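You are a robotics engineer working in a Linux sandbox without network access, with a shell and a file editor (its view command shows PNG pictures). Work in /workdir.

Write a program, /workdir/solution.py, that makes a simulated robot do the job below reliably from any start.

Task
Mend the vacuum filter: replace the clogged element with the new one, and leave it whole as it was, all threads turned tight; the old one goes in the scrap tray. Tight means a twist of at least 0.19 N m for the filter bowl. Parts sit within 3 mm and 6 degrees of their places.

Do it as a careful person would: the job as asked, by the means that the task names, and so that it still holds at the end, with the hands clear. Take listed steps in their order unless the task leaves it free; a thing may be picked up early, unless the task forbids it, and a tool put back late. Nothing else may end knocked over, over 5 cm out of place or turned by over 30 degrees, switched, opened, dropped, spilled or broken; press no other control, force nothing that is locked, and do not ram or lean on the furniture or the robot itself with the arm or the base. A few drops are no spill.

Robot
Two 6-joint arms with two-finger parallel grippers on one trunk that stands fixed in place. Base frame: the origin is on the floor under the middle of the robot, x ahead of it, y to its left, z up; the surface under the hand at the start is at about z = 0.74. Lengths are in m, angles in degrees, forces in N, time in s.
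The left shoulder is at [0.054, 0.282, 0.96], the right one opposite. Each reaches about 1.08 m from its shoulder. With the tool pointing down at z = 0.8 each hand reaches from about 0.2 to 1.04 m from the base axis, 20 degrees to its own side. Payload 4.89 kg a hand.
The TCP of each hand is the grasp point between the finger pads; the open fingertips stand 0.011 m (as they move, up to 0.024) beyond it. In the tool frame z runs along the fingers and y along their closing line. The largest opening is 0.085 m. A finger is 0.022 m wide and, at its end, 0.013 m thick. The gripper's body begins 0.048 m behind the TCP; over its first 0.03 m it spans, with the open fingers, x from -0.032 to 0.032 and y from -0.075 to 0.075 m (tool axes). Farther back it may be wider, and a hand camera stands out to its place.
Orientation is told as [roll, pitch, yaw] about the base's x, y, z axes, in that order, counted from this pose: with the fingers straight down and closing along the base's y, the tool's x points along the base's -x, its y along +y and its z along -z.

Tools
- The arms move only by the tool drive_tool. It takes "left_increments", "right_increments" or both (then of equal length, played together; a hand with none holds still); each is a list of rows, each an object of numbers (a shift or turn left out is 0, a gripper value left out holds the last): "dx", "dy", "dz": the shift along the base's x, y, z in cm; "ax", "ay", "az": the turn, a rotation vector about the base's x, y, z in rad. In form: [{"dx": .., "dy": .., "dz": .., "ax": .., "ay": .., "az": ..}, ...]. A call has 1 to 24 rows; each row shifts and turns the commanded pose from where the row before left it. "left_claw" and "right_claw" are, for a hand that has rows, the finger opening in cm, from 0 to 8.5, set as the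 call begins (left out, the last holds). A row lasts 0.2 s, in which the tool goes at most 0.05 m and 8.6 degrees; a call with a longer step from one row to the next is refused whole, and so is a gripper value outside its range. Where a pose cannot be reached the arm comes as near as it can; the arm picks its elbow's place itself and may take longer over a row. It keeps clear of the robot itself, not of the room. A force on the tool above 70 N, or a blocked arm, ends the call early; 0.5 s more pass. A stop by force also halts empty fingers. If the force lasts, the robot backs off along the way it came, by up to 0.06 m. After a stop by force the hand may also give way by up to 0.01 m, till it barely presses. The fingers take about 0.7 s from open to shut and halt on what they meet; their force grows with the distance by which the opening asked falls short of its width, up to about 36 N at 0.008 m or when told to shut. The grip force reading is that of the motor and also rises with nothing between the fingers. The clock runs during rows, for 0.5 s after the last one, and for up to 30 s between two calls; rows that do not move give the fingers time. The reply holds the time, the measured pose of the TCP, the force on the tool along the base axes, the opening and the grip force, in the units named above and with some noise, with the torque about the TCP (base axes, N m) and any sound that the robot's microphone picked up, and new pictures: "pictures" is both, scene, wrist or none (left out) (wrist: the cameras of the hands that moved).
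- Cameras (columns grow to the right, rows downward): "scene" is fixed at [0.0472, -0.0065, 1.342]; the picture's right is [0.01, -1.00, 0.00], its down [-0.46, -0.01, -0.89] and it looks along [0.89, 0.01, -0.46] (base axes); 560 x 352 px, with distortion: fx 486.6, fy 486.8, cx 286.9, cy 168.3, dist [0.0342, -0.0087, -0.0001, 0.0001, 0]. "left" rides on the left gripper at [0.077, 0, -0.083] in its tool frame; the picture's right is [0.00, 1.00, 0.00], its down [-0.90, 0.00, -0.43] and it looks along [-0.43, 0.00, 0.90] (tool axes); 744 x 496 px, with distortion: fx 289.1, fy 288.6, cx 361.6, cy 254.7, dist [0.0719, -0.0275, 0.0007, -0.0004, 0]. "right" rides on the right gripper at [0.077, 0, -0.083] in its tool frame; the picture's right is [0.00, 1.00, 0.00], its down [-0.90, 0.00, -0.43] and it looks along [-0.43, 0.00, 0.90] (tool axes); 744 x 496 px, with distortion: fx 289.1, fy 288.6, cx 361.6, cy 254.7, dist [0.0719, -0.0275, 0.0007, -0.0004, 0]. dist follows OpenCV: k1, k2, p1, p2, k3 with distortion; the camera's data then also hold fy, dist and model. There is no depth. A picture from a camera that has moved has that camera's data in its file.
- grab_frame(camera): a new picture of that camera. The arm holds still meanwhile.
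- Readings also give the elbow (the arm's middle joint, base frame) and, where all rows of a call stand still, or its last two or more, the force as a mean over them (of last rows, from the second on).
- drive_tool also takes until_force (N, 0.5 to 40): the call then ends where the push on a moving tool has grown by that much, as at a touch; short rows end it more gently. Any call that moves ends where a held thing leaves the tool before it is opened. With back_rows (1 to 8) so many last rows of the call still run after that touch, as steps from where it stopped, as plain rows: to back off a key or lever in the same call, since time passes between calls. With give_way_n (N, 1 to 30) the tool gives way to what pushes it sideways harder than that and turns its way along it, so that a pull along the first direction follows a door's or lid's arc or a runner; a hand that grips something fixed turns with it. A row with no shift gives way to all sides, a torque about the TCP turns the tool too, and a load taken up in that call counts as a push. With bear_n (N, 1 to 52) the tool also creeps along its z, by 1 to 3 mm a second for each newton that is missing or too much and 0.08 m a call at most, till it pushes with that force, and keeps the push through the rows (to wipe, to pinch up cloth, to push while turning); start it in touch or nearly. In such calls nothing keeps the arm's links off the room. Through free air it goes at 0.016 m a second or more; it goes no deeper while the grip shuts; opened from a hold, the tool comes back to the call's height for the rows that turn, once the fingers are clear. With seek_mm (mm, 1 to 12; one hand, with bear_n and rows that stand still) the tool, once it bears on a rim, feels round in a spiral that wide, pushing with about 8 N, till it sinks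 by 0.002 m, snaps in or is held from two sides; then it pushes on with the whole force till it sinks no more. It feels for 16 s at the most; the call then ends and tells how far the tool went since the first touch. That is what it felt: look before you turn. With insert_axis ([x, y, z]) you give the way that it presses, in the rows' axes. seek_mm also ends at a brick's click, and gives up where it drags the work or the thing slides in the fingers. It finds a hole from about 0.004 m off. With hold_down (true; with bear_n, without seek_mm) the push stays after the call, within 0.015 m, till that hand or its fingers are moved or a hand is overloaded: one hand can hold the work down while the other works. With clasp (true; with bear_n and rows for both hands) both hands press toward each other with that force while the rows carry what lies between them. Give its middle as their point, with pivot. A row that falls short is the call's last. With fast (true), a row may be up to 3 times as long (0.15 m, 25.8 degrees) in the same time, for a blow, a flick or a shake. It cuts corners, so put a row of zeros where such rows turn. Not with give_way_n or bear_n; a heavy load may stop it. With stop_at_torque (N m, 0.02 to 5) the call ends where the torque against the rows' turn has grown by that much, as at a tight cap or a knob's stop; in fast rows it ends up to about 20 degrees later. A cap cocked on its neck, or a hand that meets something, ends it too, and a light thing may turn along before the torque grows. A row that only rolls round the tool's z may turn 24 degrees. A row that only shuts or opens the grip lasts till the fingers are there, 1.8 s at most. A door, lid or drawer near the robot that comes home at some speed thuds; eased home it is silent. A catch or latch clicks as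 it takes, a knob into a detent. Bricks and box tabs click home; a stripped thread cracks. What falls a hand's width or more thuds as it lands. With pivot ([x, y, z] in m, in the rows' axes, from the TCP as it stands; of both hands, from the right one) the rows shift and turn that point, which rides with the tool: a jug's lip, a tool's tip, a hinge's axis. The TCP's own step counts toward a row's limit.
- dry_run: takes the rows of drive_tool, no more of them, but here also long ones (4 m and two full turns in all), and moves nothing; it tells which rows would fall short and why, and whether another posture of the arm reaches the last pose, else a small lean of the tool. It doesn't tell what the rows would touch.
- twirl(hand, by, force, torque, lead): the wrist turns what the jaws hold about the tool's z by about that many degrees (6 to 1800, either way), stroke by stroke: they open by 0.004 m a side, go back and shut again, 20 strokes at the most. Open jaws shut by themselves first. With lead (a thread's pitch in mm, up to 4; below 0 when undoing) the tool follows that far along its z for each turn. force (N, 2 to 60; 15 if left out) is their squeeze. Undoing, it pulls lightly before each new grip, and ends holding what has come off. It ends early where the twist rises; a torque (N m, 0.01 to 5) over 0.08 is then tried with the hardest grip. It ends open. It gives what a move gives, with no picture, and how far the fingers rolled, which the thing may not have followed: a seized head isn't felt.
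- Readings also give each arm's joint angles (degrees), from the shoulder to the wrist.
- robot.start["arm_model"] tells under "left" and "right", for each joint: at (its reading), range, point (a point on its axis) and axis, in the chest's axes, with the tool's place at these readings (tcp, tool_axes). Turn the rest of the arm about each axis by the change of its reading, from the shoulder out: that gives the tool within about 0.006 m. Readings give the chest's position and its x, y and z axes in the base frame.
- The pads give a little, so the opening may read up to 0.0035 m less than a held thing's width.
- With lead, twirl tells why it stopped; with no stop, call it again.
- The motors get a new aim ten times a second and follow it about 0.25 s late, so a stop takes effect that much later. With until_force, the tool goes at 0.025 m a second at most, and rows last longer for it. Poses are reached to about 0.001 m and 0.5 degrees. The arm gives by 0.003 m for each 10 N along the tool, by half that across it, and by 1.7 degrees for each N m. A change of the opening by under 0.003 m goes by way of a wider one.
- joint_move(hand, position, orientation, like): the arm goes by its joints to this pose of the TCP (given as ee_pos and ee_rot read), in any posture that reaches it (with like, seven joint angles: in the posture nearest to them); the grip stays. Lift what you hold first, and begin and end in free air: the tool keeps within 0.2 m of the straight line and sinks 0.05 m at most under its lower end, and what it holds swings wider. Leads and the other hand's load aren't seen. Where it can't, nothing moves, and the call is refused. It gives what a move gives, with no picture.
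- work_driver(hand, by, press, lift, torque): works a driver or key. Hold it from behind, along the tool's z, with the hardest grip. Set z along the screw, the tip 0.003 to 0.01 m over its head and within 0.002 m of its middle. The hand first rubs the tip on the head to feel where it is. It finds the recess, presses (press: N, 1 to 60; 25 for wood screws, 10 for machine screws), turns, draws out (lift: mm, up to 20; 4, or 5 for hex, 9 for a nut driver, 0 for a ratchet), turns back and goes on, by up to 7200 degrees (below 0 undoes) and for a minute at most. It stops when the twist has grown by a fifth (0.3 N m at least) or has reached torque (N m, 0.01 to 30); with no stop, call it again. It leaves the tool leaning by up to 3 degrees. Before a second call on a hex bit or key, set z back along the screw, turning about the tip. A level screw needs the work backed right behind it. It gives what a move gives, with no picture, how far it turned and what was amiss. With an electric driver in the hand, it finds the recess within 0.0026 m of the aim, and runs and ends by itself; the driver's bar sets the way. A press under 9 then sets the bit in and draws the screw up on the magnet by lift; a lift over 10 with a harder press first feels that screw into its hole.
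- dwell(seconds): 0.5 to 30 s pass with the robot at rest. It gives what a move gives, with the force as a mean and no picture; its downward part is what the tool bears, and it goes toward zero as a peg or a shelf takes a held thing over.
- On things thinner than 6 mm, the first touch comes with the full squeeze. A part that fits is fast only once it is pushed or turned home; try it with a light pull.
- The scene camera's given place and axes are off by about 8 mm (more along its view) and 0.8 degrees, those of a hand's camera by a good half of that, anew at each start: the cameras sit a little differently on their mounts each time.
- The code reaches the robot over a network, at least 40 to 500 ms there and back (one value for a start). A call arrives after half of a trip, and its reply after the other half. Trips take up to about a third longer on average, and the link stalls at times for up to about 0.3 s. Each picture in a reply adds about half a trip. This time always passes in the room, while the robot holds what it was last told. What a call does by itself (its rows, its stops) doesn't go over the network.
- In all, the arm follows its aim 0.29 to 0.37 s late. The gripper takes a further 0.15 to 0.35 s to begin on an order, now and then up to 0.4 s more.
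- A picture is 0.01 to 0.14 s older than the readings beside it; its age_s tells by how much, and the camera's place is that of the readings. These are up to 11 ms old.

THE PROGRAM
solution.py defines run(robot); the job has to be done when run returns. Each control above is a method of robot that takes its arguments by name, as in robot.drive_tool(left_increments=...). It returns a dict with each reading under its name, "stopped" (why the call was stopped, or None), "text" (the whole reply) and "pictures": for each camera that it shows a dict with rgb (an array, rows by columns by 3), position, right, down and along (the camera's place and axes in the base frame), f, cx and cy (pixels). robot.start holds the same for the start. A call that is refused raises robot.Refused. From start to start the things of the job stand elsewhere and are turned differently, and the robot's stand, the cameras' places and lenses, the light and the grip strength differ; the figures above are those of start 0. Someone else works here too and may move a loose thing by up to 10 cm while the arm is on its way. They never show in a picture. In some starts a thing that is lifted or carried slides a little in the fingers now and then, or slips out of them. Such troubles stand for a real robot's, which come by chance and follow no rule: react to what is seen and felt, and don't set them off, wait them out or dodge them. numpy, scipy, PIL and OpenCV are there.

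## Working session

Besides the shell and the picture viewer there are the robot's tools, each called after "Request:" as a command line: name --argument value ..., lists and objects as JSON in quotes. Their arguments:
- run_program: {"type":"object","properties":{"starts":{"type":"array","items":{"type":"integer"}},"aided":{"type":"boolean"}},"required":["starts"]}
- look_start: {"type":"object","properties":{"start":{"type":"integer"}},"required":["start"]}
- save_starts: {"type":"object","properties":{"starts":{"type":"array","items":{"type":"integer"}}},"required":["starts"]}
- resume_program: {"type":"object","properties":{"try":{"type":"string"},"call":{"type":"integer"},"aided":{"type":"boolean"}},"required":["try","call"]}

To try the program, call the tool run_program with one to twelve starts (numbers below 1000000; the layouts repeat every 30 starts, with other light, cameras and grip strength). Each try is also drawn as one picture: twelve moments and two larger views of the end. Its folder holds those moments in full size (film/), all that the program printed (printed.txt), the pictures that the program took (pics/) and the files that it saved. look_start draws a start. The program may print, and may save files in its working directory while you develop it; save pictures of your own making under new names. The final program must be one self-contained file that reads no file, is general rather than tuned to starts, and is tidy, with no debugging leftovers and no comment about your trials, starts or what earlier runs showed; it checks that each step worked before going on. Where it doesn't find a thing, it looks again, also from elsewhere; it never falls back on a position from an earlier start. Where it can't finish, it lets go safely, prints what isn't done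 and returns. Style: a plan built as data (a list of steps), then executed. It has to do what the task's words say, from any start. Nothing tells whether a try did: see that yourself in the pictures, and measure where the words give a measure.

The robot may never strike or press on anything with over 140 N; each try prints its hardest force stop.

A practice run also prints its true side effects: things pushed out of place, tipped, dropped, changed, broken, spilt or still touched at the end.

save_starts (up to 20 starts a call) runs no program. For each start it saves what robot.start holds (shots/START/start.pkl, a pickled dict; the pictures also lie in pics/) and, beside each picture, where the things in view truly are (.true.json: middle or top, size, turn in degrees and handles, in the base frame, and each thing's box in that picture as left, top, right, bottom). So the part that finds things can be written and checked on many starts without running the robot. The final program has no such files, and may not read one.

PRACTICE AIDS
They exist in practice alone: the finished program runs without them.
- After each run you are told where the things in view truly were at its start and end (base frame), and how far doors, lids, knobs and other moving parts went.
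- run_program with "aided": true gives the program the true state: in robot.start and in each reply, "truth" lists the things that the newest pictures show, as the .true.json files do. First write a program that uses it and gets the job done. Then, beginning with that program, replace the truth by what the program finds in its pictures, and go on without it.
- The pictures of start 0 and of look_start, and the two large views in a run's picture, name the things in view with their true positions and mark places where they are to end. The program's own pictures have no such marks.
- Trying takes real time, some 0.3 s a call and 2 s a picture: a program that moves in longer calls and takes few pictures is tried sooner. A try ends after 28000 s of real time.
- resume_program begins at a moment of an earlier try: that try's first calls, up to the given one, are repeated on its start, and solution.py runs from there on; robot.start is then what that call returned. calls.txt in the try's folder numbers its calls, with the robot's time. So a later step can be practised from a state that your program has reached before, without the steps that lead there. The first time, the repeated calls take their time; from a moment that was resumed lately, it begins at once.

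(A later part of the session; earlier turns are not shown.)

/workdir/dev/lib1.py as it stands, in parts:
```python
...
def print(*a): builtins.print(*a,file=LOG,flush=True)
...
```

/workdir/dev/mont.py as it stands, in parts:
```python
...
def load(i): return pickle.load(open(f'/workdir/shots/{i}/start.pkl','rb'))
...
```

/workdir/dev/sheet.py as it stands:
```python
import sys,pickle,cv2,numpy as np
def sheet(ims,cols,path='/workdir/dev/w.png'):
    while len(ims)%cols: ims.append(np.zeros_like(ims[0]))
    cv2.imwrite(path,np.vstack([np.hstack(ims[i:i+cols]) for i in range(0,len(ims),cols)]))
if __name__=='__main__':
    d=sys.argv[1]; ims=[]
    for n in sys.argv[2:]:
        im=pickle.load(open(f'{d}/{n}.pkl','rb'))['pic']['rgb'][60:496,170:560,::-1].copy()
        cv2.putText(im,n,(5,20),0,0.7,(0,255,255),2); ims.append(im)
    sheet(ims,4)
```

```bash
cd /workdir; for s in 7 10 15; do echo == $s; grep -v ERR runs/010_start$s/log.txt | grep -B4 -A4 -m1 "held thing left" | cut -c1-190; done; grep -v ERR runs/010_start7/log.txt | grep -B3 -A1 thud | cut -c1-190; echo; grep -A14 "SEE bowl_on" runs/010_start12/log.txt | grep -v ERR| cut -c1-150 | head -3; for s in 12 14 8; do echo == $s;  grep -E "SEE screw|^\[screw|^\[tight" runs/010_start$s/log.txt | cut -c1-135 | tail -9; done; python3 - <<'E'
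import re,numpy as np,glob
for s in (7,8,10,11,12,13,14):
    L=open(f'/workdir/runs/010_start{s}/log.txt').read().split('\n')
    e=np.array([[float(x) for x in re.findall(r'-?\d+\.\d*',l)] for l in L if 'ERR' in l])
    print(s,e.std(0).round(2),np.abs(e).max(0))
E
```

```text
== 7
[pull] t=97.5 p=[0.4348, -0.0002, 0.8409] r=[-0.2, -0.1, 90.0] F=[-0.03, -0.09, -0.59] M=[0.02, 0.0, 0.01] gap=0.0529 g=23.4
[go] t=99.3 p=[0.4353, -0.0011, 0.8844] r=[-0.1, -0.1, 90.0] F=[1.2, -0.2, -0.7] M=[-0.02, -0.02, -0.01] gap=0.052 g=22.1
   SEE bowl_up filter bowl ([0.435, -0.001, 0.873], 'rel', [-0.3, 0.1, -11.4], 'yaw', -80.0, 'tilt', 0) gap 0.052
[go] t=102.3 p=[0.3649, -0.0846, 0.8834] r=[0.1, -0.2, 26.4] F=[0.2, -0.7, 0.5] M=[-0.02, 0.01, 0.03] gap=0.0 g=19.6
    TEXT: ['stopped in row 11 (right hand): the held thing left the tool; the commanded pose is now the measured one']
   SEE bowl_carried filter bowl ([0.307, -0.001, 0.768], 'rel', [-57.9, 83.6, -115.4], 'yaw', 145.0, 'tilt', 92) gap 0.0
[go] t=104.4 p=[0.335, -0.1223, 0.8002] r=[0.0, -0.4, 26.5] F=[0.0, -0.7, -0.1] M=[-0.05, -0.01, 0.01] gap=0.0 g=19.4
    TEXT: ['heard: thud']
[setdown] t=106.4 p=[0.3344, -0.1193, 0.7695] r=[0.0, -0.4, 26.5] F=[-0.1, -0.1, 0.4] M=[0.01, 0.0, -0.01] gap=0.0 g=19.3
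== 10
[go] t=163.4 p=[0.3379, -0.1692, 0.7848] r=[-0.3, 0.1, 0.2] F=[0.2, 0.5, -0.3] M=[0.02, 0.01, 0.02] gap=0.0849 g=0.1
   SEE bowl_around filter bowl ([0.336, -0.169, 0.775], 'rel', [-1.9, 0.2, -9.8], 'yaw', 0.0, 'tilt', 0) gap 0.0849
[grip] t=165.8 p=[0.3378, -0.169, 0.785] r=[-0.3, 0.1, 0.2] F=[-0.09, -0.04, 0.21] M=[-0.01, 0.0, -0.01] gap=0.0532 g=23.2
[go] t=167.9 p=[0.3373, -0.1671, 0.891] r=[-0.4, 0.0, 0.2] F=[0.7, 0.9, -0.1] M=[-0.02, 0.04, 0.0] gap=0.0001 g=18.6
    TEXT: ['stopped in row 5 (right hand): the held thing left the tool; the commanded pose is now the measured one']
   SEE bowl_up2 filter bowl ([0.338, -0.077, 0.768], 'rel', [0.7, 90.1, -123.0], 'yaw', -3.0, 'tilt', 92) gap 0.0001
[go] t=170.0 p=[0.4359, -0.0507, 0.8901] r=[0.3, -0.3, 29.8] F=[0.2, -0.1, 1.4] M=[0.0, 0.0, 0.0] gap=0.0001 g=18.0
   SEE bowl_carried2 filter bowl ([0.338, -0.077, 0.768], 'rel', [-97.9, -26.3, -122.1], 'yaw', -3.0, 'tilt', 92) gap 0.0001
[touch] t=172.6 p=[0.4362, -0.0508, 0.8581] r=[0.3, -0.2, 29.7] F=[0.8, 0.5, 1.1] M=[-0.03, -0.03, 0.0] gap=0.0001 g=18.5
== 15
[grip] t=96.3 p=[0.434, -0.0507, 0.8356] r=[-0.2, -0.2, -89.9] F=[0.04, 0.06, 0.19] M=[0.01, 0.04, 0.0] gap=0.0532 g=22.5
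[undo] t=99.5 p=[0.4357, -0.0496, 0.8367] r=[-0.2, 0.0, 90.1] F=[-1.7, -1.8, 1.2] M=[-0.05, 0.03, 0.0] gap=0.0532 g=22.8
[pull] t=101.6 p=[0.436, -0.0501, 0.8409] r=[-0.3, -0.2, 89.6] F=[0.1, -0.04, -0.64] M=[0.01, -0.02, 0.0] gap=0.0532 g=22.6
[go] t=104.1 p=[0.4334, -0.0511, 0.885] r=[-0.3, -0.1, 89.6] F=[0.2, 0.3, 0.9] M=[0.0, 0.02, -0.04] gap=0.0 g=18.8
    TEXT: ['stopped in row 5 (right hand): the held thing left the tool; the commanded pose is now the measured one']
   SEE bowl_up filter bowl ([0.435, -0.05, 0.826], 'rel', [1.6, 1.1, -59.0], 'yaw', -78.0, 'tilt', 0) gap 0.0
[go] t=108.2 p=[0.3367, -0.2096, 0.8865] r=[0.0, -0.2, -0.1] F=[-0.5, -0.4, 0.0] M=[0.03, -0.04, 0.0] gap=0.0 g=18.6
   SEE bowl_carried filter bowl ([0.435, -0.05, 0.826], 'rel', [98.3, 159.6, -60.5], 'yaw', -78.0, 'tilt', 0) gap 0.0
[go] t=110.4 p=[0.3349, -0.2088, 0.7993] r=[0.0, -0.2, 0.0] F=[0.2, -0.3, 0.1] M=[0.02, -0.03, -0.02] gap=0.0 g=18.9
    TEXT: ['stopped in row 11 (right hand): the held thing left the tool; the commanded pose is now the measured one']
   SEE bowl_carried filter bowl ([0.307, -0.001, 0.768], 'rel', [-57.9, 83.6, -115.4], 'yaw', 145.0, 'tilt', 92) gap 0.0
[go] t=104.4 p=[0.335, -0.1223, 0.8002] r=[0.0, -0.4, 26.5] F=[0.0, -0.7, -0.1] M=[-0.05, -0.01, 0.01] gap=0.0 g=19.4
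    TEXT: ['heard: thud']
[setdown] t=106.4 p=[0.3344, -0.1193, 0.7695] r=[0.0, -0.4, 26.5] F=[-0.1, -0.1, 0.4] M=[0.01, 0.0, -0.01] gap=0.0 g=19.3

   SEE bowl_on filter bowl ([0.385, -0.05, 0.826], 'rel', [-0.4, 2.6, -10.5], 'yaw', 31.0, 'tilt', 0) gap 0.0703
[go] t=164.9 p=[0.3837, -0.051, 0.8312] r=[-0.1, 0.1, 30.4] F=[0.3, -0.2, 0.0] M=[0.02, -0.02, -0.02] gap=0.0703 g=0.0
[go] t=166.1 p=[0.3836, -0.051, 0.8313] r=[0.0, -0.1, 90.1] F=[-0.6, 0.1, -0.7] M=[0.01, -0.02, -0.02] gap=0.0703 g=0.0
== 12
[tight] t=211.7 p=[0.3778, -0.0536, 0.8269] r=[0.3, 0.2, 25.4] F=[-4.6, 8.9, 0.4] M=[-0.41, -0.31, 0.1] gap=0.0532 g=44.9
[tight] t=212.8 p=[0.3777, -0.0534, 0.8269] r=[0.5, 0.3, 23.5] F=[-5.6, 8.4, -0.4] M=[0.16, 0.17, 0.07] gap=0.0532 g=44.0
[tight] t=213.9 p=[0.3773, -0.0524, 0.8265] r=[0.5, 0.2, 21.3] F=[-4.5, 9.3, -0.2] M=[0.07, 0.03, 0.1] gap=0.0532 g=44.0
[tight] t=214.9 p=[0.3772, -0.0522, 0.8265] r=[0.4, 0.2, 19.5] F=[-4.8, 8.6, 0.3] M=[0.1, 0.08, 0.14] gap=0.0532 g=44.3
[tight] t=216.0 p=[0.3771, -0.0519, 0.8265] r=[0.4, 0.1, 17.4] F=[-4.7, 8.7, 0.2] M=[0.11, 0.08, 0.12] gap=0.0532 g=44.2
[tight] t=217.1 p=[0.3771, -0.052, 0.8265] r=[0.5, 0.2, 15.4] F=[-4.2, 9.7, 1.1] M=[0.11, 0.04, 0.14] gap=0.0532 g=44.0
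[tight] t=218.1 p=[0.3771, -0.0518, 0.8265] r=[0.4, 0.2, 13.5] F=[-4.8, 7.7, -0.6] M=[0.12, 0.04, 0.1] gap=0.0532 g=44.2
[tight] t=219.2 p=[0.377, -0.0515, 0.8265] r=[0.4, 0.2, 11.6] F=[-5.5, 8.3, -0.2] M=[0.08, 0.05, 0.16] gap=0.0532 g=44.8
[tight] t=220.3 p=[0.3778, -0.0505, 0.8267] r=[0.3, 0.2, 9.4] F=[-6.0, 11.1, 0.3] M=[0.52, 0.29, 0.02] gap=0.0532 g=44.2
== 14
[tight] t=267.7 p=[0.3924, 0.0056, 0.8301] r=[0.1, -0.2, 37.3] F=[6.4, -3.4, 0.2] M=[0.1, 0.16, 0.0] gap=0.0525 g=32.1
[tight] t=269.1 p=[0.3925, 0.0054, 0.8301] r=[0.0, -0.4, 35.3] F=[6.7, -6.9, -0.4] M=[-0.18, -0.15, 0.04] gap=0.0525 g=32.2
[tight] t=270.5 p=[0.3928, 0.0054, 0.8292] r=[0.0, -0.5, 33.3] F=[7.8, -6.2, -0.8] M=[0.52, 0.38, 0.04] gap=0.0525 g=32.7
[tight] t=271.8 p=[0.393, 0.0052, 0.829] r=[-0.3, -0.3, 31.5] F=[8.1, -9.7, 1.5] M=[0.0, -0.13, 0.06] gap=0.0525 g=32.6
[tight] t=273.1 p=[0.3932, 0.005, 0.829] r=[-0.4, -0.3, 29.3] F=[7.4, -7.1, -0.3] M=[0.03, -0.23, 0.09] gap=0.0525 g=32.5
[tight] t=274.5 p=[0.3926, 0.0034, 0.8296] r=[-0.4, -0.4, 27.3] F=[7.4, -8.6, 0.4] M=[-0.14, -0.03, 0.12] gap=0.0525 g=32.3
[tight] t=275.8 p=[0.3927, 0.0032, 0.8296] r=[-0.3, -0.4, 25.6] F=[8.1, -7.2, -1.0] M=[-0.18, -0.07, 0.15] gap=0.0525 g=31.8
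[tight] t=277.1 p=[0.3929, 0.0029, 0.8296] r=[-0.4, -0.4, 23.5] F=[4.8, -9.7, 0.5] M=[-0.23, -0.22, 0.13] gap=0.0525 g=32.7
[tight] t=278.5 p=[0.3932, 0.0033, 0.8293] r=[-0.6, -0.3, 21.3] F=[6.9, -13.7, 3.3] M=[0.0, 0.17, 0.1] gap=0.0525 g=32.7
== 8
[screw] t=230.8 p=[0.4838, -0.0007, 0.8267] r=[-0.1, 0.0, -90.0] F=[-1.5, -0.8, 3.6] M=[-0.03, 0.05, 0.07] gap=0.0524 g=44.0
   SEE screw filter bowl ([0.485, 0.0, 0.818], 'rel', [1.2, 0.7, -8.7], 'yaw', 32.0, 'tilt', 0) gap 0.0524
[screw] t=243.9 p=[0.4856, -0.0004, 0.8278] r=[0.3, -0.2, -77.2] F=[-1.0, 0.1, 0.6] M=[0.0, -0.01, -0.23] gap=0.0524 g=44.1
   SEE screw filter bowl ([0.485, 0.0, 0.817], 'rel', [-0.6, 0.4, -10.8], 'yaw', -134.0, 'tilt', 0) gap 0.0524
[tight] t=245.6 p=[0.4856, -0.0004, 0.8278] r=[0.4, -0.2, -77.6] F=[-1.3, 0.0, 0.1] M=[0.1, -0.23, 0.26] gap=0.0524 g=45.1
[tight] t=246.9 p=[0.4856, -0.0004, 0.8278] r=[0.3, -0.2, -79.3] F=[-4.4, -2.7, 1.3] M=[0.18, -0.38, 0.27] gap=0.0524 g=44.2
[tight] t=248.2 p=[0.4856, -0.0004, 0.8278] r=[0.3, -0.2, -81.4] F=[-1.1, -0.3, -0.3] M=[0.11, -0.25, 0.27] gap=0.0524 g=44.7
[tight] t=249.4 p=[0.4855, -0.0004, 0.8277] r=[0.3, -0.2, -83.5] F=[-3.7, -1.9, 0.3] M=[0.19, -0.36, 0.32] gap=0.0524 g=44.5
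[tight] t=250.7 p=[0.4855, -0.0004, 0.8277] r=[0.3, -0.2, -85.4] F=[-0.5, -1.2, 0.3] M=[0.18, -0.26, 0.34] gap=0.0524 g=44.6
7 [0.99 1.45 1.29] [3.6 6.1 3.3]
8 [1.13 0.93 1.35] [3.6 2.1 2.9]
10 [1.11 1.38 1.04] [4.3 4.6 4.7]
11 [0.82 0.83 1.04] [1.8 2.  2.5]
12 [1.24 1.83 1.28] [3.6 7.  4.6]
13 [0.69 1.   1.06] [1.9 4.6 4. ]
14 [0.97 1.83 0.92] [2.8 8.2 2.6]
```

```bash
cd /workdir; grep -v ERR runs/010_start12/log.txt | grep -A22 "SEE bowl_on" | cut -c1-150 | tail -17; for s in 7 8 10 11 12 13 14 15; do grep -m1 "^\[undo" runs/010_start$s/log.txt | sed 's/.*gap/gap/'; done; grep -E "^\[(insert|touch)" runs/010_start*/log.txt | cut -c6-140
```

```text
[grip] t=173.2 p=[0.3859, -0.0494, 0.8297] r=[-0.2, 0.0, -90.0] F=[0.1, 0.27, 0.2] M=[0.01, -0.02, -0.04] gap=0.0708 g=0.0
[go] t=174.1 p=[0.3827, -0.0522, 0.8282] r=[0.2, 0.3, -90.0] F=[0.1, -0.2, 0.9] M=[-0.02, -0.01, 0.01] gap=0.0708 g=0.1
[go] t=176.6 p=[0.3818, -0.0515, 0.8275] r=[0.3, -0.1, 89.9] F=[0.2, 0.1, -0.2] M=[0.0, 0.01, -0.01] gap=0.0708 g=0.0
[grip] t=178.5 p=[0.3852, -0.0525, 0.8297] r=[0.0, -0.2, 89.7] F=[4.46, 0.3, 1.24] M=[-0.05, 0.09, 0.0] gap=0.0527 g=43.0
[screw] t=182.1 p=[0.3855, -0.0479, 0.8273] r=[0.1, 0.1, -89.7] F=[7.6, 13.1, 2.4] M=[-0.06, 0.19, 0.03] gap=0.0527 g=42.5
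   SEE screw filter bowl ([0.385, -0.05, 0.823], 'rel', [-0.5, -2.1, -4.3], 'yaw', 31.0, 'tilt', 0) gap 0.0527
[grip] t=183.9 p=[0.3856, -0.0479, 0.8273] r=[0.1, 0.2, -90.0] F=[0.1, -0.02, -0.13] M=[0.02, -0.02, -0.02] gap=0.0708 g=0.2
[go] t=185.2 p=[0.3827, -0.0531, 0.8288] r=[0.1, 0.2, -90.0] F=[0.4, -0.2, -0.2] M=[-0.03, 0.01, -0.02] gap=0.0708 g=0.0
[go] t=187.6 p=[0.3815, -0.0542, 0.8273] r=[0.3, 0.0, 89.7] F=[-0.1, 0.6, 0.1] M=[0.0, 0.04, 0.01] gap=0.0708 g=0.0
[grip] t=189.7 p=[0.3849, -0.0544, 0.8306] r=[-0.2, 0.0, 89.5] F=[6.51, -0.02, 0.82] M=[-0.06, 0.33, -0.02] gap=0.0522 g=44.0
[screw] t=195.0 p=[0.3849, -0.0461, 0.8276] r=[0.5, 1.0, -90.2] F=[9.7, 26.3, 0.7] M=[0.14, -0.03, 0.09] gap=0.0522 g=43.6
   SEE screw filter bowl ([0.385, -0.05, 0.821], 'rel', [0.1, -3.9, -6.6], 'yaw', -148.0, 'tilt', 0) gap 0.0522
[grip] t=196.7 p=[0.385, -0.046, 0.8276] r=[0.5, 1.0, -90.2] F=[-0.05, -0.03, 0.01] M=[-0.03, -0.01, 0.03] gap=0.0703 g=0.0
[go] t=198.0 p=[0.3814, -0.0564, 0.826] r=[-0.4, -0.1, -90.2] F=[0.6, -0.3, -0.2] M=[0.02, 0.0, 0.01] gap=0.0703 g=0.0
[go] t=200.5 p=[0.3812, -0.0589, 0.8283] r=[-0.4, 0.2, 90.1] F=[-0.6, 0.6, -0.3] M=[0.01, 0.01, 0.01] gap=0.0703 g=0.0
[grip] t=202.3 p=[0.3853, -0.057, 0.826] r=[-0.5, 0.1, 89.7] F=[6.2, 1.55, 1.15] M=[-0.1, 0.35, -0.05] gap=0.0532 g=44.9
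[screw] t=204.2 p=[0.3775, -0.0548, 0.8274] r=[-0.5, -0.1, 39.1] F=[-2.0, 1.7, 1.2] M=[-0.04, 0.0, -0.04] gap=0.0532 g=44.8
gap=0.0531 g=23.5
gap=0.0534 g=44.7
gap=0.0534 g=23.7
gap=0.0535 g=36.4
gap=0.0532 g=44.1
gap=0.0531 g=33.2
gap=0.053 g=32.6
gap=0.0528 g=22.6
010_start10/log.txt:[insert] t=156.3 p=[0.4337, -0.0497, 0.8254] r=[0.0, -0.3, 0.2] F=[0.9, 0.2, 0.3] M=[0.04, 0.01, 0.02] gap=0.03 g=2
010_start10/log.txt:[touch] t=172.6 p=[0.4362, -0.0508, 0.8581] r=[0.3, -0.2, 29.7] F=[0.8, 0.5, 1.1] M=[-0.03, -0.03, 0.0] gap=0.0001 
010_start11/log.txt:[insert] t=141.9 p=[0.4848, -0.1003, 0.8258] r=[0.1, 0.1, 0.2] F=[-0.8, 0.6, 0.4] M=[0.02, 0.0, 0.02] gap=0.0292 g=
010_start11/log.txt:[touch] t=158.7 p=[0.4845, -0.0996, 0.8363] r=[-0.1, 0.2, 29.9] F=[-2.7, -1.7, 2.3] M=[-0.03, 0.09, 0.03] gap=0.053
010_start12/log.txt:[insert] t=146.1 p=[0.3864, -0.0517, 0.8403] r=[-0.1, 0.3, -0.3] F=[-0.1, 0.9, -0.7] M=[0.01, 0.0, -0.01] gap=0.029
010_start12/log.txt:[touch] t=162.2 p=[0.385, -0.0507, 0.8369] r=[-0.1, 0.1, 30.4] F=[-2.2, 1.0, -0.5] M=[-0.02, 0.01, -0.01] gap=0.053
010_start13/log.txt:[insert] t=151.4 p=[0.3851, 0.0506, 0.8267] r=[0.1, 0.0, 0.2] F=[0.4, 0.3, 1.1] M=[0.02, -0.03, 0.01] gap=0.0293 g=
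010_start13/log.txt:[touch] t=170.1 p=[0.3856, 0.0506, 0.8374] r=[-0.2, -0.1, 29.7] F=[-0.3, 0.4, 1.2] M=[0.02, 0.02, 0.04] gap=0.0531 
010_start14/log.txt:[insert] t=162.1 p=[0.3856, -0.0007, 0.8264] r=[0.1, -0.2, 0.1] F=[-0.4, -0.2, 0.8] M=[-0.04, 0.0, 0.0] gap=0.0301 
010_start14/log.txt:[touch] t=181.6 p=[0.3859, 0.0004, 0.8369] r=[-0.2, -0.3, 29.8] F=[1.0, -3.8, 1.4] M=[0.03, -0.06, -0.02] gap=0.053
010_start15/log.txt:[insert] t=150.3 p=[0.4685, -0.086, 0.8646] r=[-2.2, -2.8, -3.4] F=[1.5, 0.8, -1.8] M=[-0.01, -0.04, -0.06] gap=0.0
010_start15/log.txt:[touch] t=165.2 p=[0.4358, -0.0496, 0.8808] r=[0.3, -3.2, 29.7] F=[-0.7, -3.6, 6.6] M=[-0.02, 0.08, -0.02] gap=0.04
010_start7/log.txt:[insert] t=143.8 p=[0.4367, 0.0018, 0.827] r=[-0.1, -0.4, 26.5] F=[1.7, -0.6, 0.3] M=[0.0, -0.02, 0.02] gap=0.0294 g
010_start7/log.txt:[touch] t=165.0 p=[0.4376, -0.0013, 0.8572] r=[0.2, -0.3, 29.7] F=[0.0, -0.4, 1.3] M=[0.01, 0.02, -0.04] gap=0.0002 
010_start8/log.txt:[insert] t=150.5 p=[0.4853, 0.0014, 0.8407] r=[0.0, -0.3, 0.2] F=[0.4, -0.5, -0.1] M=[-0.02, 0.02, -0.02] gap=0.0291
010_start8/log.txt:[touch] t=170.1 p=[0.486, 0.0005, 0.8376] r=[-0.1, -0.2, 29.8] F=[3.0, -1.5, 1.1] M=[0.04, 0.04, -0.01] gap=0.0531 g
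```

```bash
cd /workdir; ls runs/010_start7/*.pkl | head -14 | xargs -n1 basename | tr '\n' ' '; python3 - <<'E'
import sys; sys.path.insert(0,'dev')
from sheet import *
import glob
ims=[]
for f in ['010_start7/10_bowl_carried_right','010_start7/11_bowl_down_right','010_start10/*bowl_up2*','010_start10/*_end_*','010_start15/*_end_*','010_start7/04_survey_right']:
    g=glob.glob('runs/'+f+('.pkl' if '*' not in f else ''))[0]
    d=pickle.load(open(g,'rb')); im=d['pic']['rgb'][:,:,::-1].copy(); im=cv2.resize(im,(620,413),interpolation=cv2.INTER_AREA)
    cv2.putText(im,g[5:],(5,20),0,0.6,(0,255,255),1); ims.append(im)
sheet(ims,3)
for g in sorted(glob.glob('runs/010_start7/*.pkl'))[8:14]:
    d=pickle.load(open(g,'rb')); print(g,[ (t['centre'],t['yaw']) for t in d['truth'] if t['name']=='filter bowl'])
E
```

```text
01_survey_left.pkl 02_survey_left.pkl 03_survey_right.pkl 04_survey_right.pkl 05_cal_right.pkl 06_cal_right.pkl 07_cal_right.pkl 08_cal_right.pkl 09_bowl_up_right.pkl 10_bowl_carried_right.pkl 11_bowl_down_right.pkl 12_old_right.pkl 13_old_up_right.pkl 14_old_carried_right.pkl runs/010_start7/09_bowl_up_right.pkl [([0.435, -0.001, 0.873], -80.0)]
runs/010_start7/10_bowl_carried_right.pkl [([0.307, -0.001, 0.768], 145.0)]
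runs/010_start7/11_bowl_down_right.pkl [([0.445, -0.591, 0.028], -115.0)]
runs/010_start7/12_old_right.pkl [([0.445, -0.591, 0.028], -115.0)]
runs/010_start7/13_old_up_right.pkl [([0.445, -0.591, 0.028], -115.0)]
runs/010_start7/14_old_carried_right.pkl [([0.445, -0.591, 0.028], -115.0)]
```

View /workdir/dev/w.png

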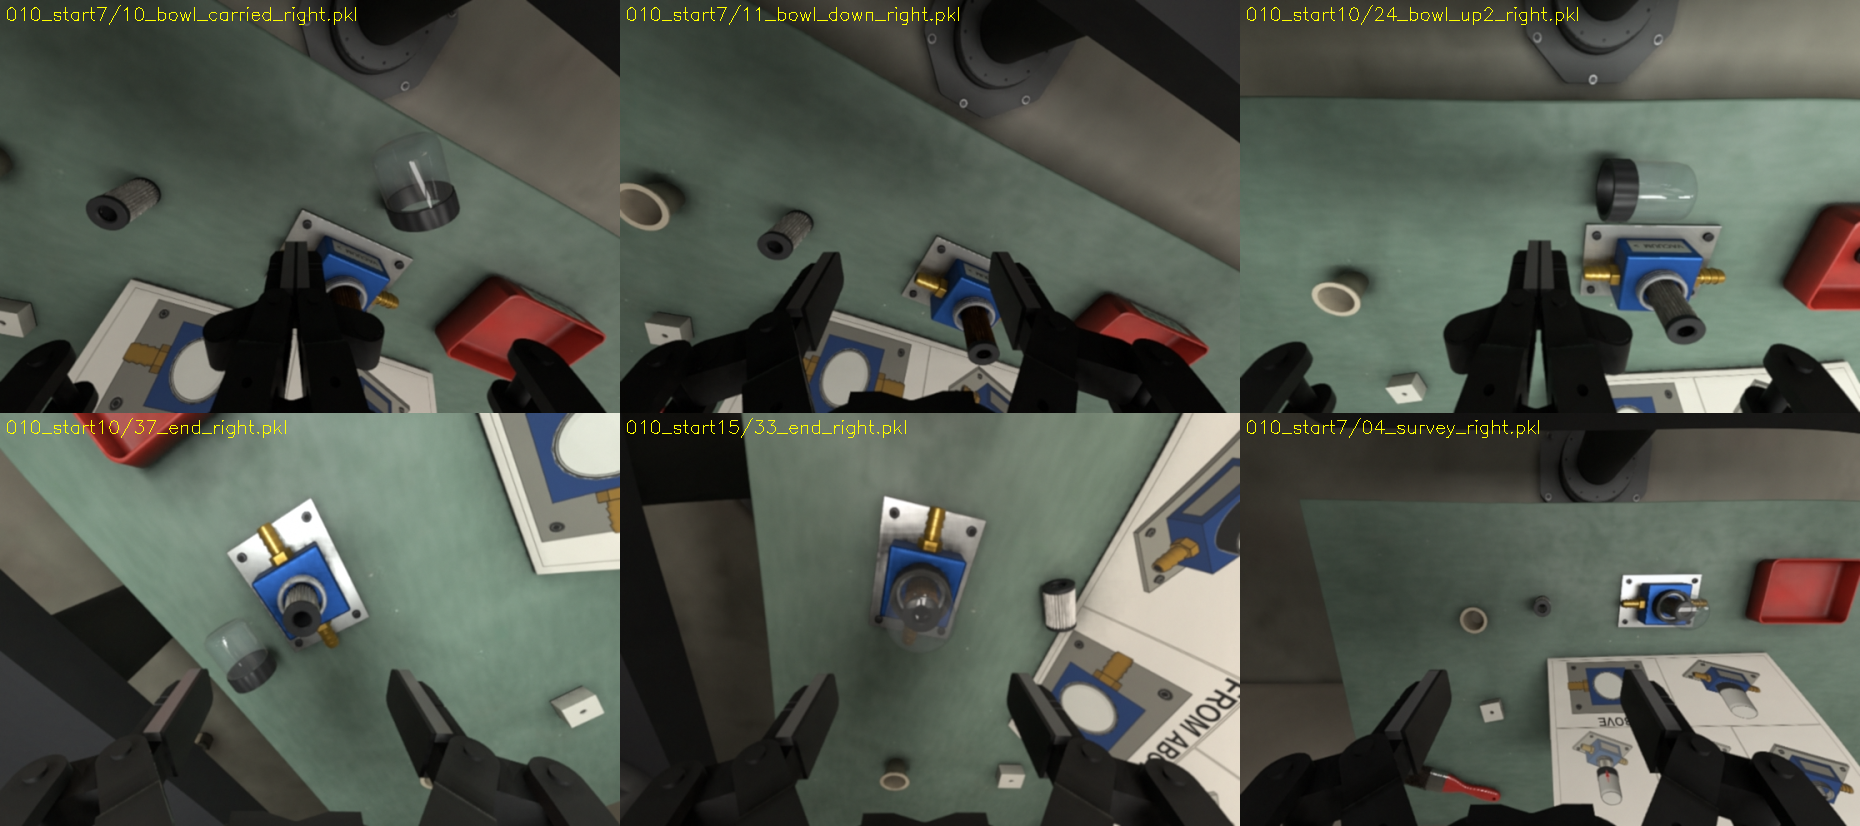

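```bash
cd /workdir
python3 - <<'E'
import sys; sys.path.insert(0,'dev')
from sheet import *
import glob
ims=[]
for f,c in [('010_start11/05*',(361,190)),('010_start11/08*',(361,200)),('010_start8/06*',(361,200)),('010_start11/*spigot*',(361,190)),('010_start11/*_new_right*',(361,190)),('010_start13/*_new_right*',(361,190)),('010_start11/*_bowl_right*',(361,180)),('010_start13/*_bowl_right*',(361,180))]:
    g=sorted(glob.glob('runs/'+f))[0]
    d=pickle.load(open(g,'rb')); im=d['pic']['rgb'][c[1]-120:c[1]+120,c[0]-120:c[0]+120,::-1].copy(); im=cv2.resize(im,None,fx=2,fy=2,interpolation=cv2.INTER_CUBIC)
    cv2.putText(im,g[5:],(5,20),0,0.6,(0,255,255),1); ims.append(im)
sheet(ims,4)
E
```

```text
(no output)
```

View /workdir/dev/w.png

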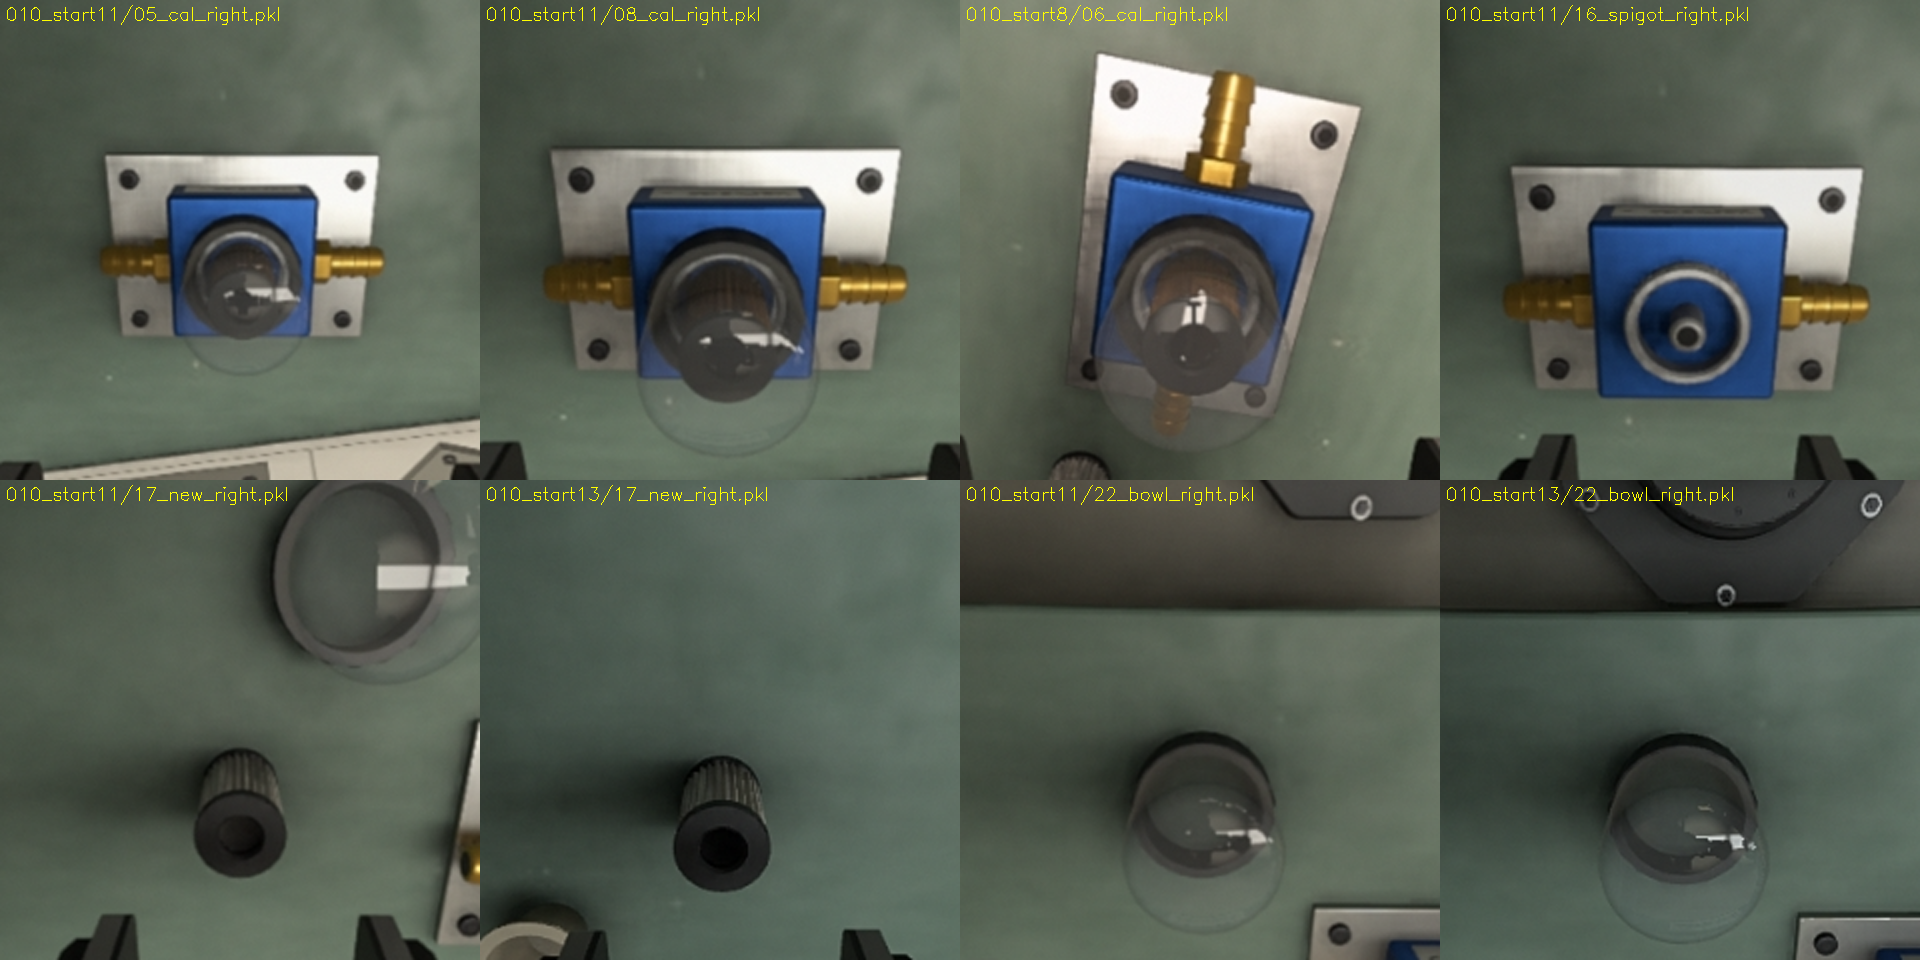

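```bash
cd /workdir; ls; ls dev; cat dev/lib1.py; cat dev/e6.py
```

```text
dev
pics
runs
shots
solution.py
start0
e1.py
e2.py
e3.py
e4.py
e5.py
e6.py
e7.py
lib0.py
lib1.py
mont.py
scene_a.png
scene_b.png
sheet.py
w.png
import numpy as np, cv2, pickle, math
from scipy.spatial.transform import Rotation as Rot
import builtins
LOG=open('log.txt','w')
def print(*a): builtins.print(*a,file=LOG,flush=True)
R0=np.diag([-1.,1,-1]); Z=np.array([0,0,1.])
def ori(yaw=0,pitch=0,roll=0): return Rot.from_euler('xyz',[roll,pitch,yaw],degrees=True).as_matrix()@R0
def wrap(a): return (a+180)%360-180
class Hand:
    def __init__(s,robot,side):
        s.robot=robot; s.side=side; s.last=robot.start
        if 'right_ee_pos' not in s.last: s.last=robot.dwell(seconds=0.5)
        s.sync()
    def get(s,k): return s.last[f'{s.side}_{k}']
    @property
    def pos(s): return np.array(s.get('ee_pos'))
    @property
    def R(s): r=s.get('ee_rot'); return ori(r[2],r[1],r[0])
    @property
    def heading(s): return s.get('joint angles')[0]*(1 if s.side=='right' else -1)
    def sync(s):
        r=s.get('ee_rot'); s.aim=np.array([*s.pos,s.heading+wrap(r[2]-s.heading),r[1],r[0]])
    def note(s,tag,r):
        s.last=r
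        print(f"[{tag}] t={r['clock']} p={s.get('ee_pos')} r={s.get('ee_rot')} F={r.get(s.side+'_mean force',s.get('ft_force'))} M={s.get('moment')} gap={s.get('finger_gap')} g={s.get('grasp_force')}")
        extra=[l for l in r['text'].split('\n') if not l.startswith(('clock','left_','right_','chest','right joints','left joints'))]
        if extra: print('    TEXT:',extra)
        return r
    def plan(s,p=None,yaw=None,pitch=None,step=0.04,turn=8,ease=True):
        goal=s.aim.copy(); goal[5]=0
        if p is not None: goal[:3]=p
        if yaw is not None: goal[3]=yaw
        if pitch is not None: goal[4]=pitch
        d=goal-s.aim
        n=max(1,math.ceil(np.linalg.norm(d[:3])/step),math.ceil(np.linalg.norm(d[3:])/turn))
        P=[s.aim+d*i/n for i in range(n+1)]
        L=np.linalg.norm(d[:3])
        if L>0.003 and ease:
            P=P[:-1]+[goal-np.r_[d[:3]/L*k,0,0,0] for k in (0.001,0.0002,0)]
        rows=[dict(zip(('dx','dy','dz','ax','ay','az'),map(float,[*((b-a)[:3]*100),*Rot.from_matrix(ori(*b[3:])@ori(*a[3:]).T).as_rotvec()]))) for a,b in zip(P,P[1:])]
        return rows,goal
    def rows(s,rows,tag='',claw=None,**kw):
        kw[s.side+'_increments']=rows
        if claw is not None: kw[s.side+'_claw']=claw*100
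        return s.note(tag,s.robot.drive_tool(**kw))
    def go(s,p=None,yaw=None,pitch=None,step=0.04,turn=8,tag='go',claw=None,rest=0,**kw):
        rows,goal=s.plan(p,yaw,pitch,step,turn,not kw); rows+=[{}]*rest
        for i in range(0,len(rows),24):
            r=s.rows(rows[i:i+24],tag,claw,**kw)
            if r['stopped'] or 'out of reach' in r['text'] or 'bear_n' in kw: s.sync(); return r
        s.aim=goal; print('   ERR',np.round((s.pos-goal[:3])*1000,1))
        if np.linalg.norm(s.get('ft_force'))<2.5: s.aim[:3]+=0.3*(s.pos-s.aim[:3])
        return r
    def grip(s,w,n=1): return s.rows([{}]*n,'grip',claw=w)
    def snap(s,name=None,*names):
        r=s.robot.grab_frame(camera=s.side)
        p=r['pictures'][s.side]
        if name: pickle.dump(dict(pic=p,pos=s.pos,R=s.R,truth=r.get('truth')),open(f'{name}.pkl','wb'))
        if names:
            T=truth(r)
            for n in names:
                t=T.get(n); print('    TRUE',n,None if t is None else (t['centre'],t['yaw'],t['tilt'],t['foot_top_z']))
        return r
    def twirl(s,**kw): r=s.note('twirl',s.robot.twirl(hand=s.side,**kw)); s.sync(); return r
def truth(r):
    t=r['truth']; t=t['things'] if isinstance(t,dict) else t
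    return {x['name']:x for x in t}
def run(robot):
    H={s:Hand(robot,s) for s in ('left','right')}
    T={}; cnt=[0]
    def see(h,name,*names):
        cnt[0]+=1
        r=h.snap(f'{cnt[0]:02d}_{name}_{h.side}'); t=truth(r); T.update(t)
        for n in names:
            x=t.get(n)
            print('   SEE',name,n,None if x is None else (x['centre'],'rel',np.round((np.array(x['centre'])-h.pos)*1000,1).tolist(),'yaw',x['yaw'],'tilt',x['tilt']),'gap',h.get('finger_gap'))
    def use(side):
        h=H[side]; h.last=robot.dwell(seconds=0.5); return h
    def park(h):
        h.go([*h.aim[:2],1.10],pitch=0); h.go([0.42,0.45 if h.side=='left' else -0.45,1.10],0,0)
    for h in H.values(): h.go([*h.aim[:2],1.12])
    for side,sg in (('left',1),('right',-1)):
        h=H[side]
        h.go([0.72,sg*0.22,1.10],0,10); see(h,'survey'); h.go([0.42,sg*0.22,1.10],0,10); see(h,'survey'); park(h)
    c=lambda n,z: np.array([*T[n]['centre'][:2],z])
    f=c('clogged element',0); fy=T['clogged element']['yaw']+90
    h=H['right']
    h.go(f+Z*1.10,fy); h.go(f+Z*0.97); see(h,'cal')
    for y in (-80,80): h.go(f+Z*0.90,fy+y); see(h,'cal')
    h.go(f+Z*0.90,fy); see(h,'cal')
    h.go(yaw=fy-90); h.go(f+Z*0.828); z=0.828
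    for i in range(9):
        h.grip(0,3); z+=0.0015
        h.go(f+Z*z,fy+90,turn=15,tag='undo')
        if i>=5:
            h.go(f+Z*(z+0.004),tag='pull',rest=3)
            if h.last['right_mean force'][2]>-3: break
            h.go(f+Z*z)
        h.grip(0.07); h.go(yaw=fy-90,turn=22)
    h.go(f+Z*0.885,step=0.02); see(h,'bowl_up','filter bowl')
    obst=[np.array(t['centre'][:2]) for n,t in T.items() if 'centre' in t and 'leaflet' not in n]
    u=np.array([np.cos(np.radians(fy)),np.sin(np.radians(fy))]); v=np.array([-u[1],u[0]])
    cand=[f[:2]+a*u+b*v for a in (-0.1,-0.05,0) for b in (-0.16,-0.12)]
    s=np.array([*max(cand,key=lambda p:min(np.linalg.norm(p-o) for o in obst)),0])
    h.go(s+Z*0.885,fy); see(h,'bowl_carried','filter bowl')
    h.go(s+Z*0.80); h.go(s+Z*0.77,until_force=3,tag='setdown'); h.grip(0.075); h.go(s+Z*0.9); see(h,'bowl_down','filter bowl')
    far=np.linalg.norm(c('scrap tray',0)[:2]-[0.06,-0.42])>0.88 if 'scrap tray' in T else True
    if far: park(h); h=H['left']; h.go(f+Z*1.1,fy)
    h.go(f+Z*0.88); see(h,'old','clogged element'); h.go(f+Z*0.826,claw=0.05); h.grip(0); h.go(f+Z*0.87,step=0.02); see(h,'old_up','clogged element')
    t=np.array([*T['scrap']['top'][:2],0])
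    if far: t[:2]-=0.02*u+0.03*v
    h.go(t+Z*0.87); see(h,'old_carried','clogged element','scrap tray'); h.go(t+Z*0.805); h.go(t+Z*0.775,until_force=3,tag='tray'); h.grip(0.05); h.go(t+Z*0.87); see(h,'old_down','clogged element','scrap tray')
    if far: h.go(f+Z*0.95); park(h); h=H['right']; h.go(f+Z*1.1,fy)
    h.go(f+Z*0.9); see(h,'spigot','new element')
    for k in range(3):
        e=c('new element',0); h.go(e+Z*0.87); see(h,'new','new element')
        if np.linalg.norm(c('new element',0)-e)<0.003: break
    h.go(e+Z*0.784,claw=0.055); see(h,'new_around','new element'); h.grip(0); h.go(e+Z*0.865); see(h,'new_up','new element'); h.go(f+Z*0.865); see(h,'new_carried','new element')
    h.go(f+Z*0.815,until_force=10,tag='insert'); h.grip(0.05); h.go(f+Z*0.9); see(h,'new_in','new element','filter bowl')
    for k in range(3):
        e=c('filter bowl',0); h.go(e+Z*0.88,claw=0.085); see(h,'bowl','filter bowl')
        if np.linalg.norm(c('filter bowl',0)-e)<0.003: break
    h.go(e+Z*0.786); see(h,'bowl_around','filter bowl'); h.grip(0); h.go(e+Z*0.89); see(h,'bowl_up2','filter bowl'); h.go(f+Z*0.89,fy+30); see(h,'bowl_carried2','filter bowl')
    h.go(f+Z*0.82,until_force=5,tag='touch'); h.grip(0.07); see(h,'bowl_on','filter bowl')
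    for i in range(10):
        h.go(f+Z*0.83); h.go(yaw=fy+90,turn=22); h.grip(0,3)
        r=h.go(yaw=fy-90,turn=12,tag='screw',bear_n=5,stop_at_torque=0.15)
        see(h,'screw','filter bowl')
        if r['stopped']: break
        h.grip(0.07)
    for i in range(15):
        h.go(yaw=h.aim[3]-2,tag='tight',rest=1)
        if h.get('moment')[2]>0.32: break
    h.grip(0.085); h.go(f+Z*0.92); see(h,'end','filter bowl','new element'); park(h)
```

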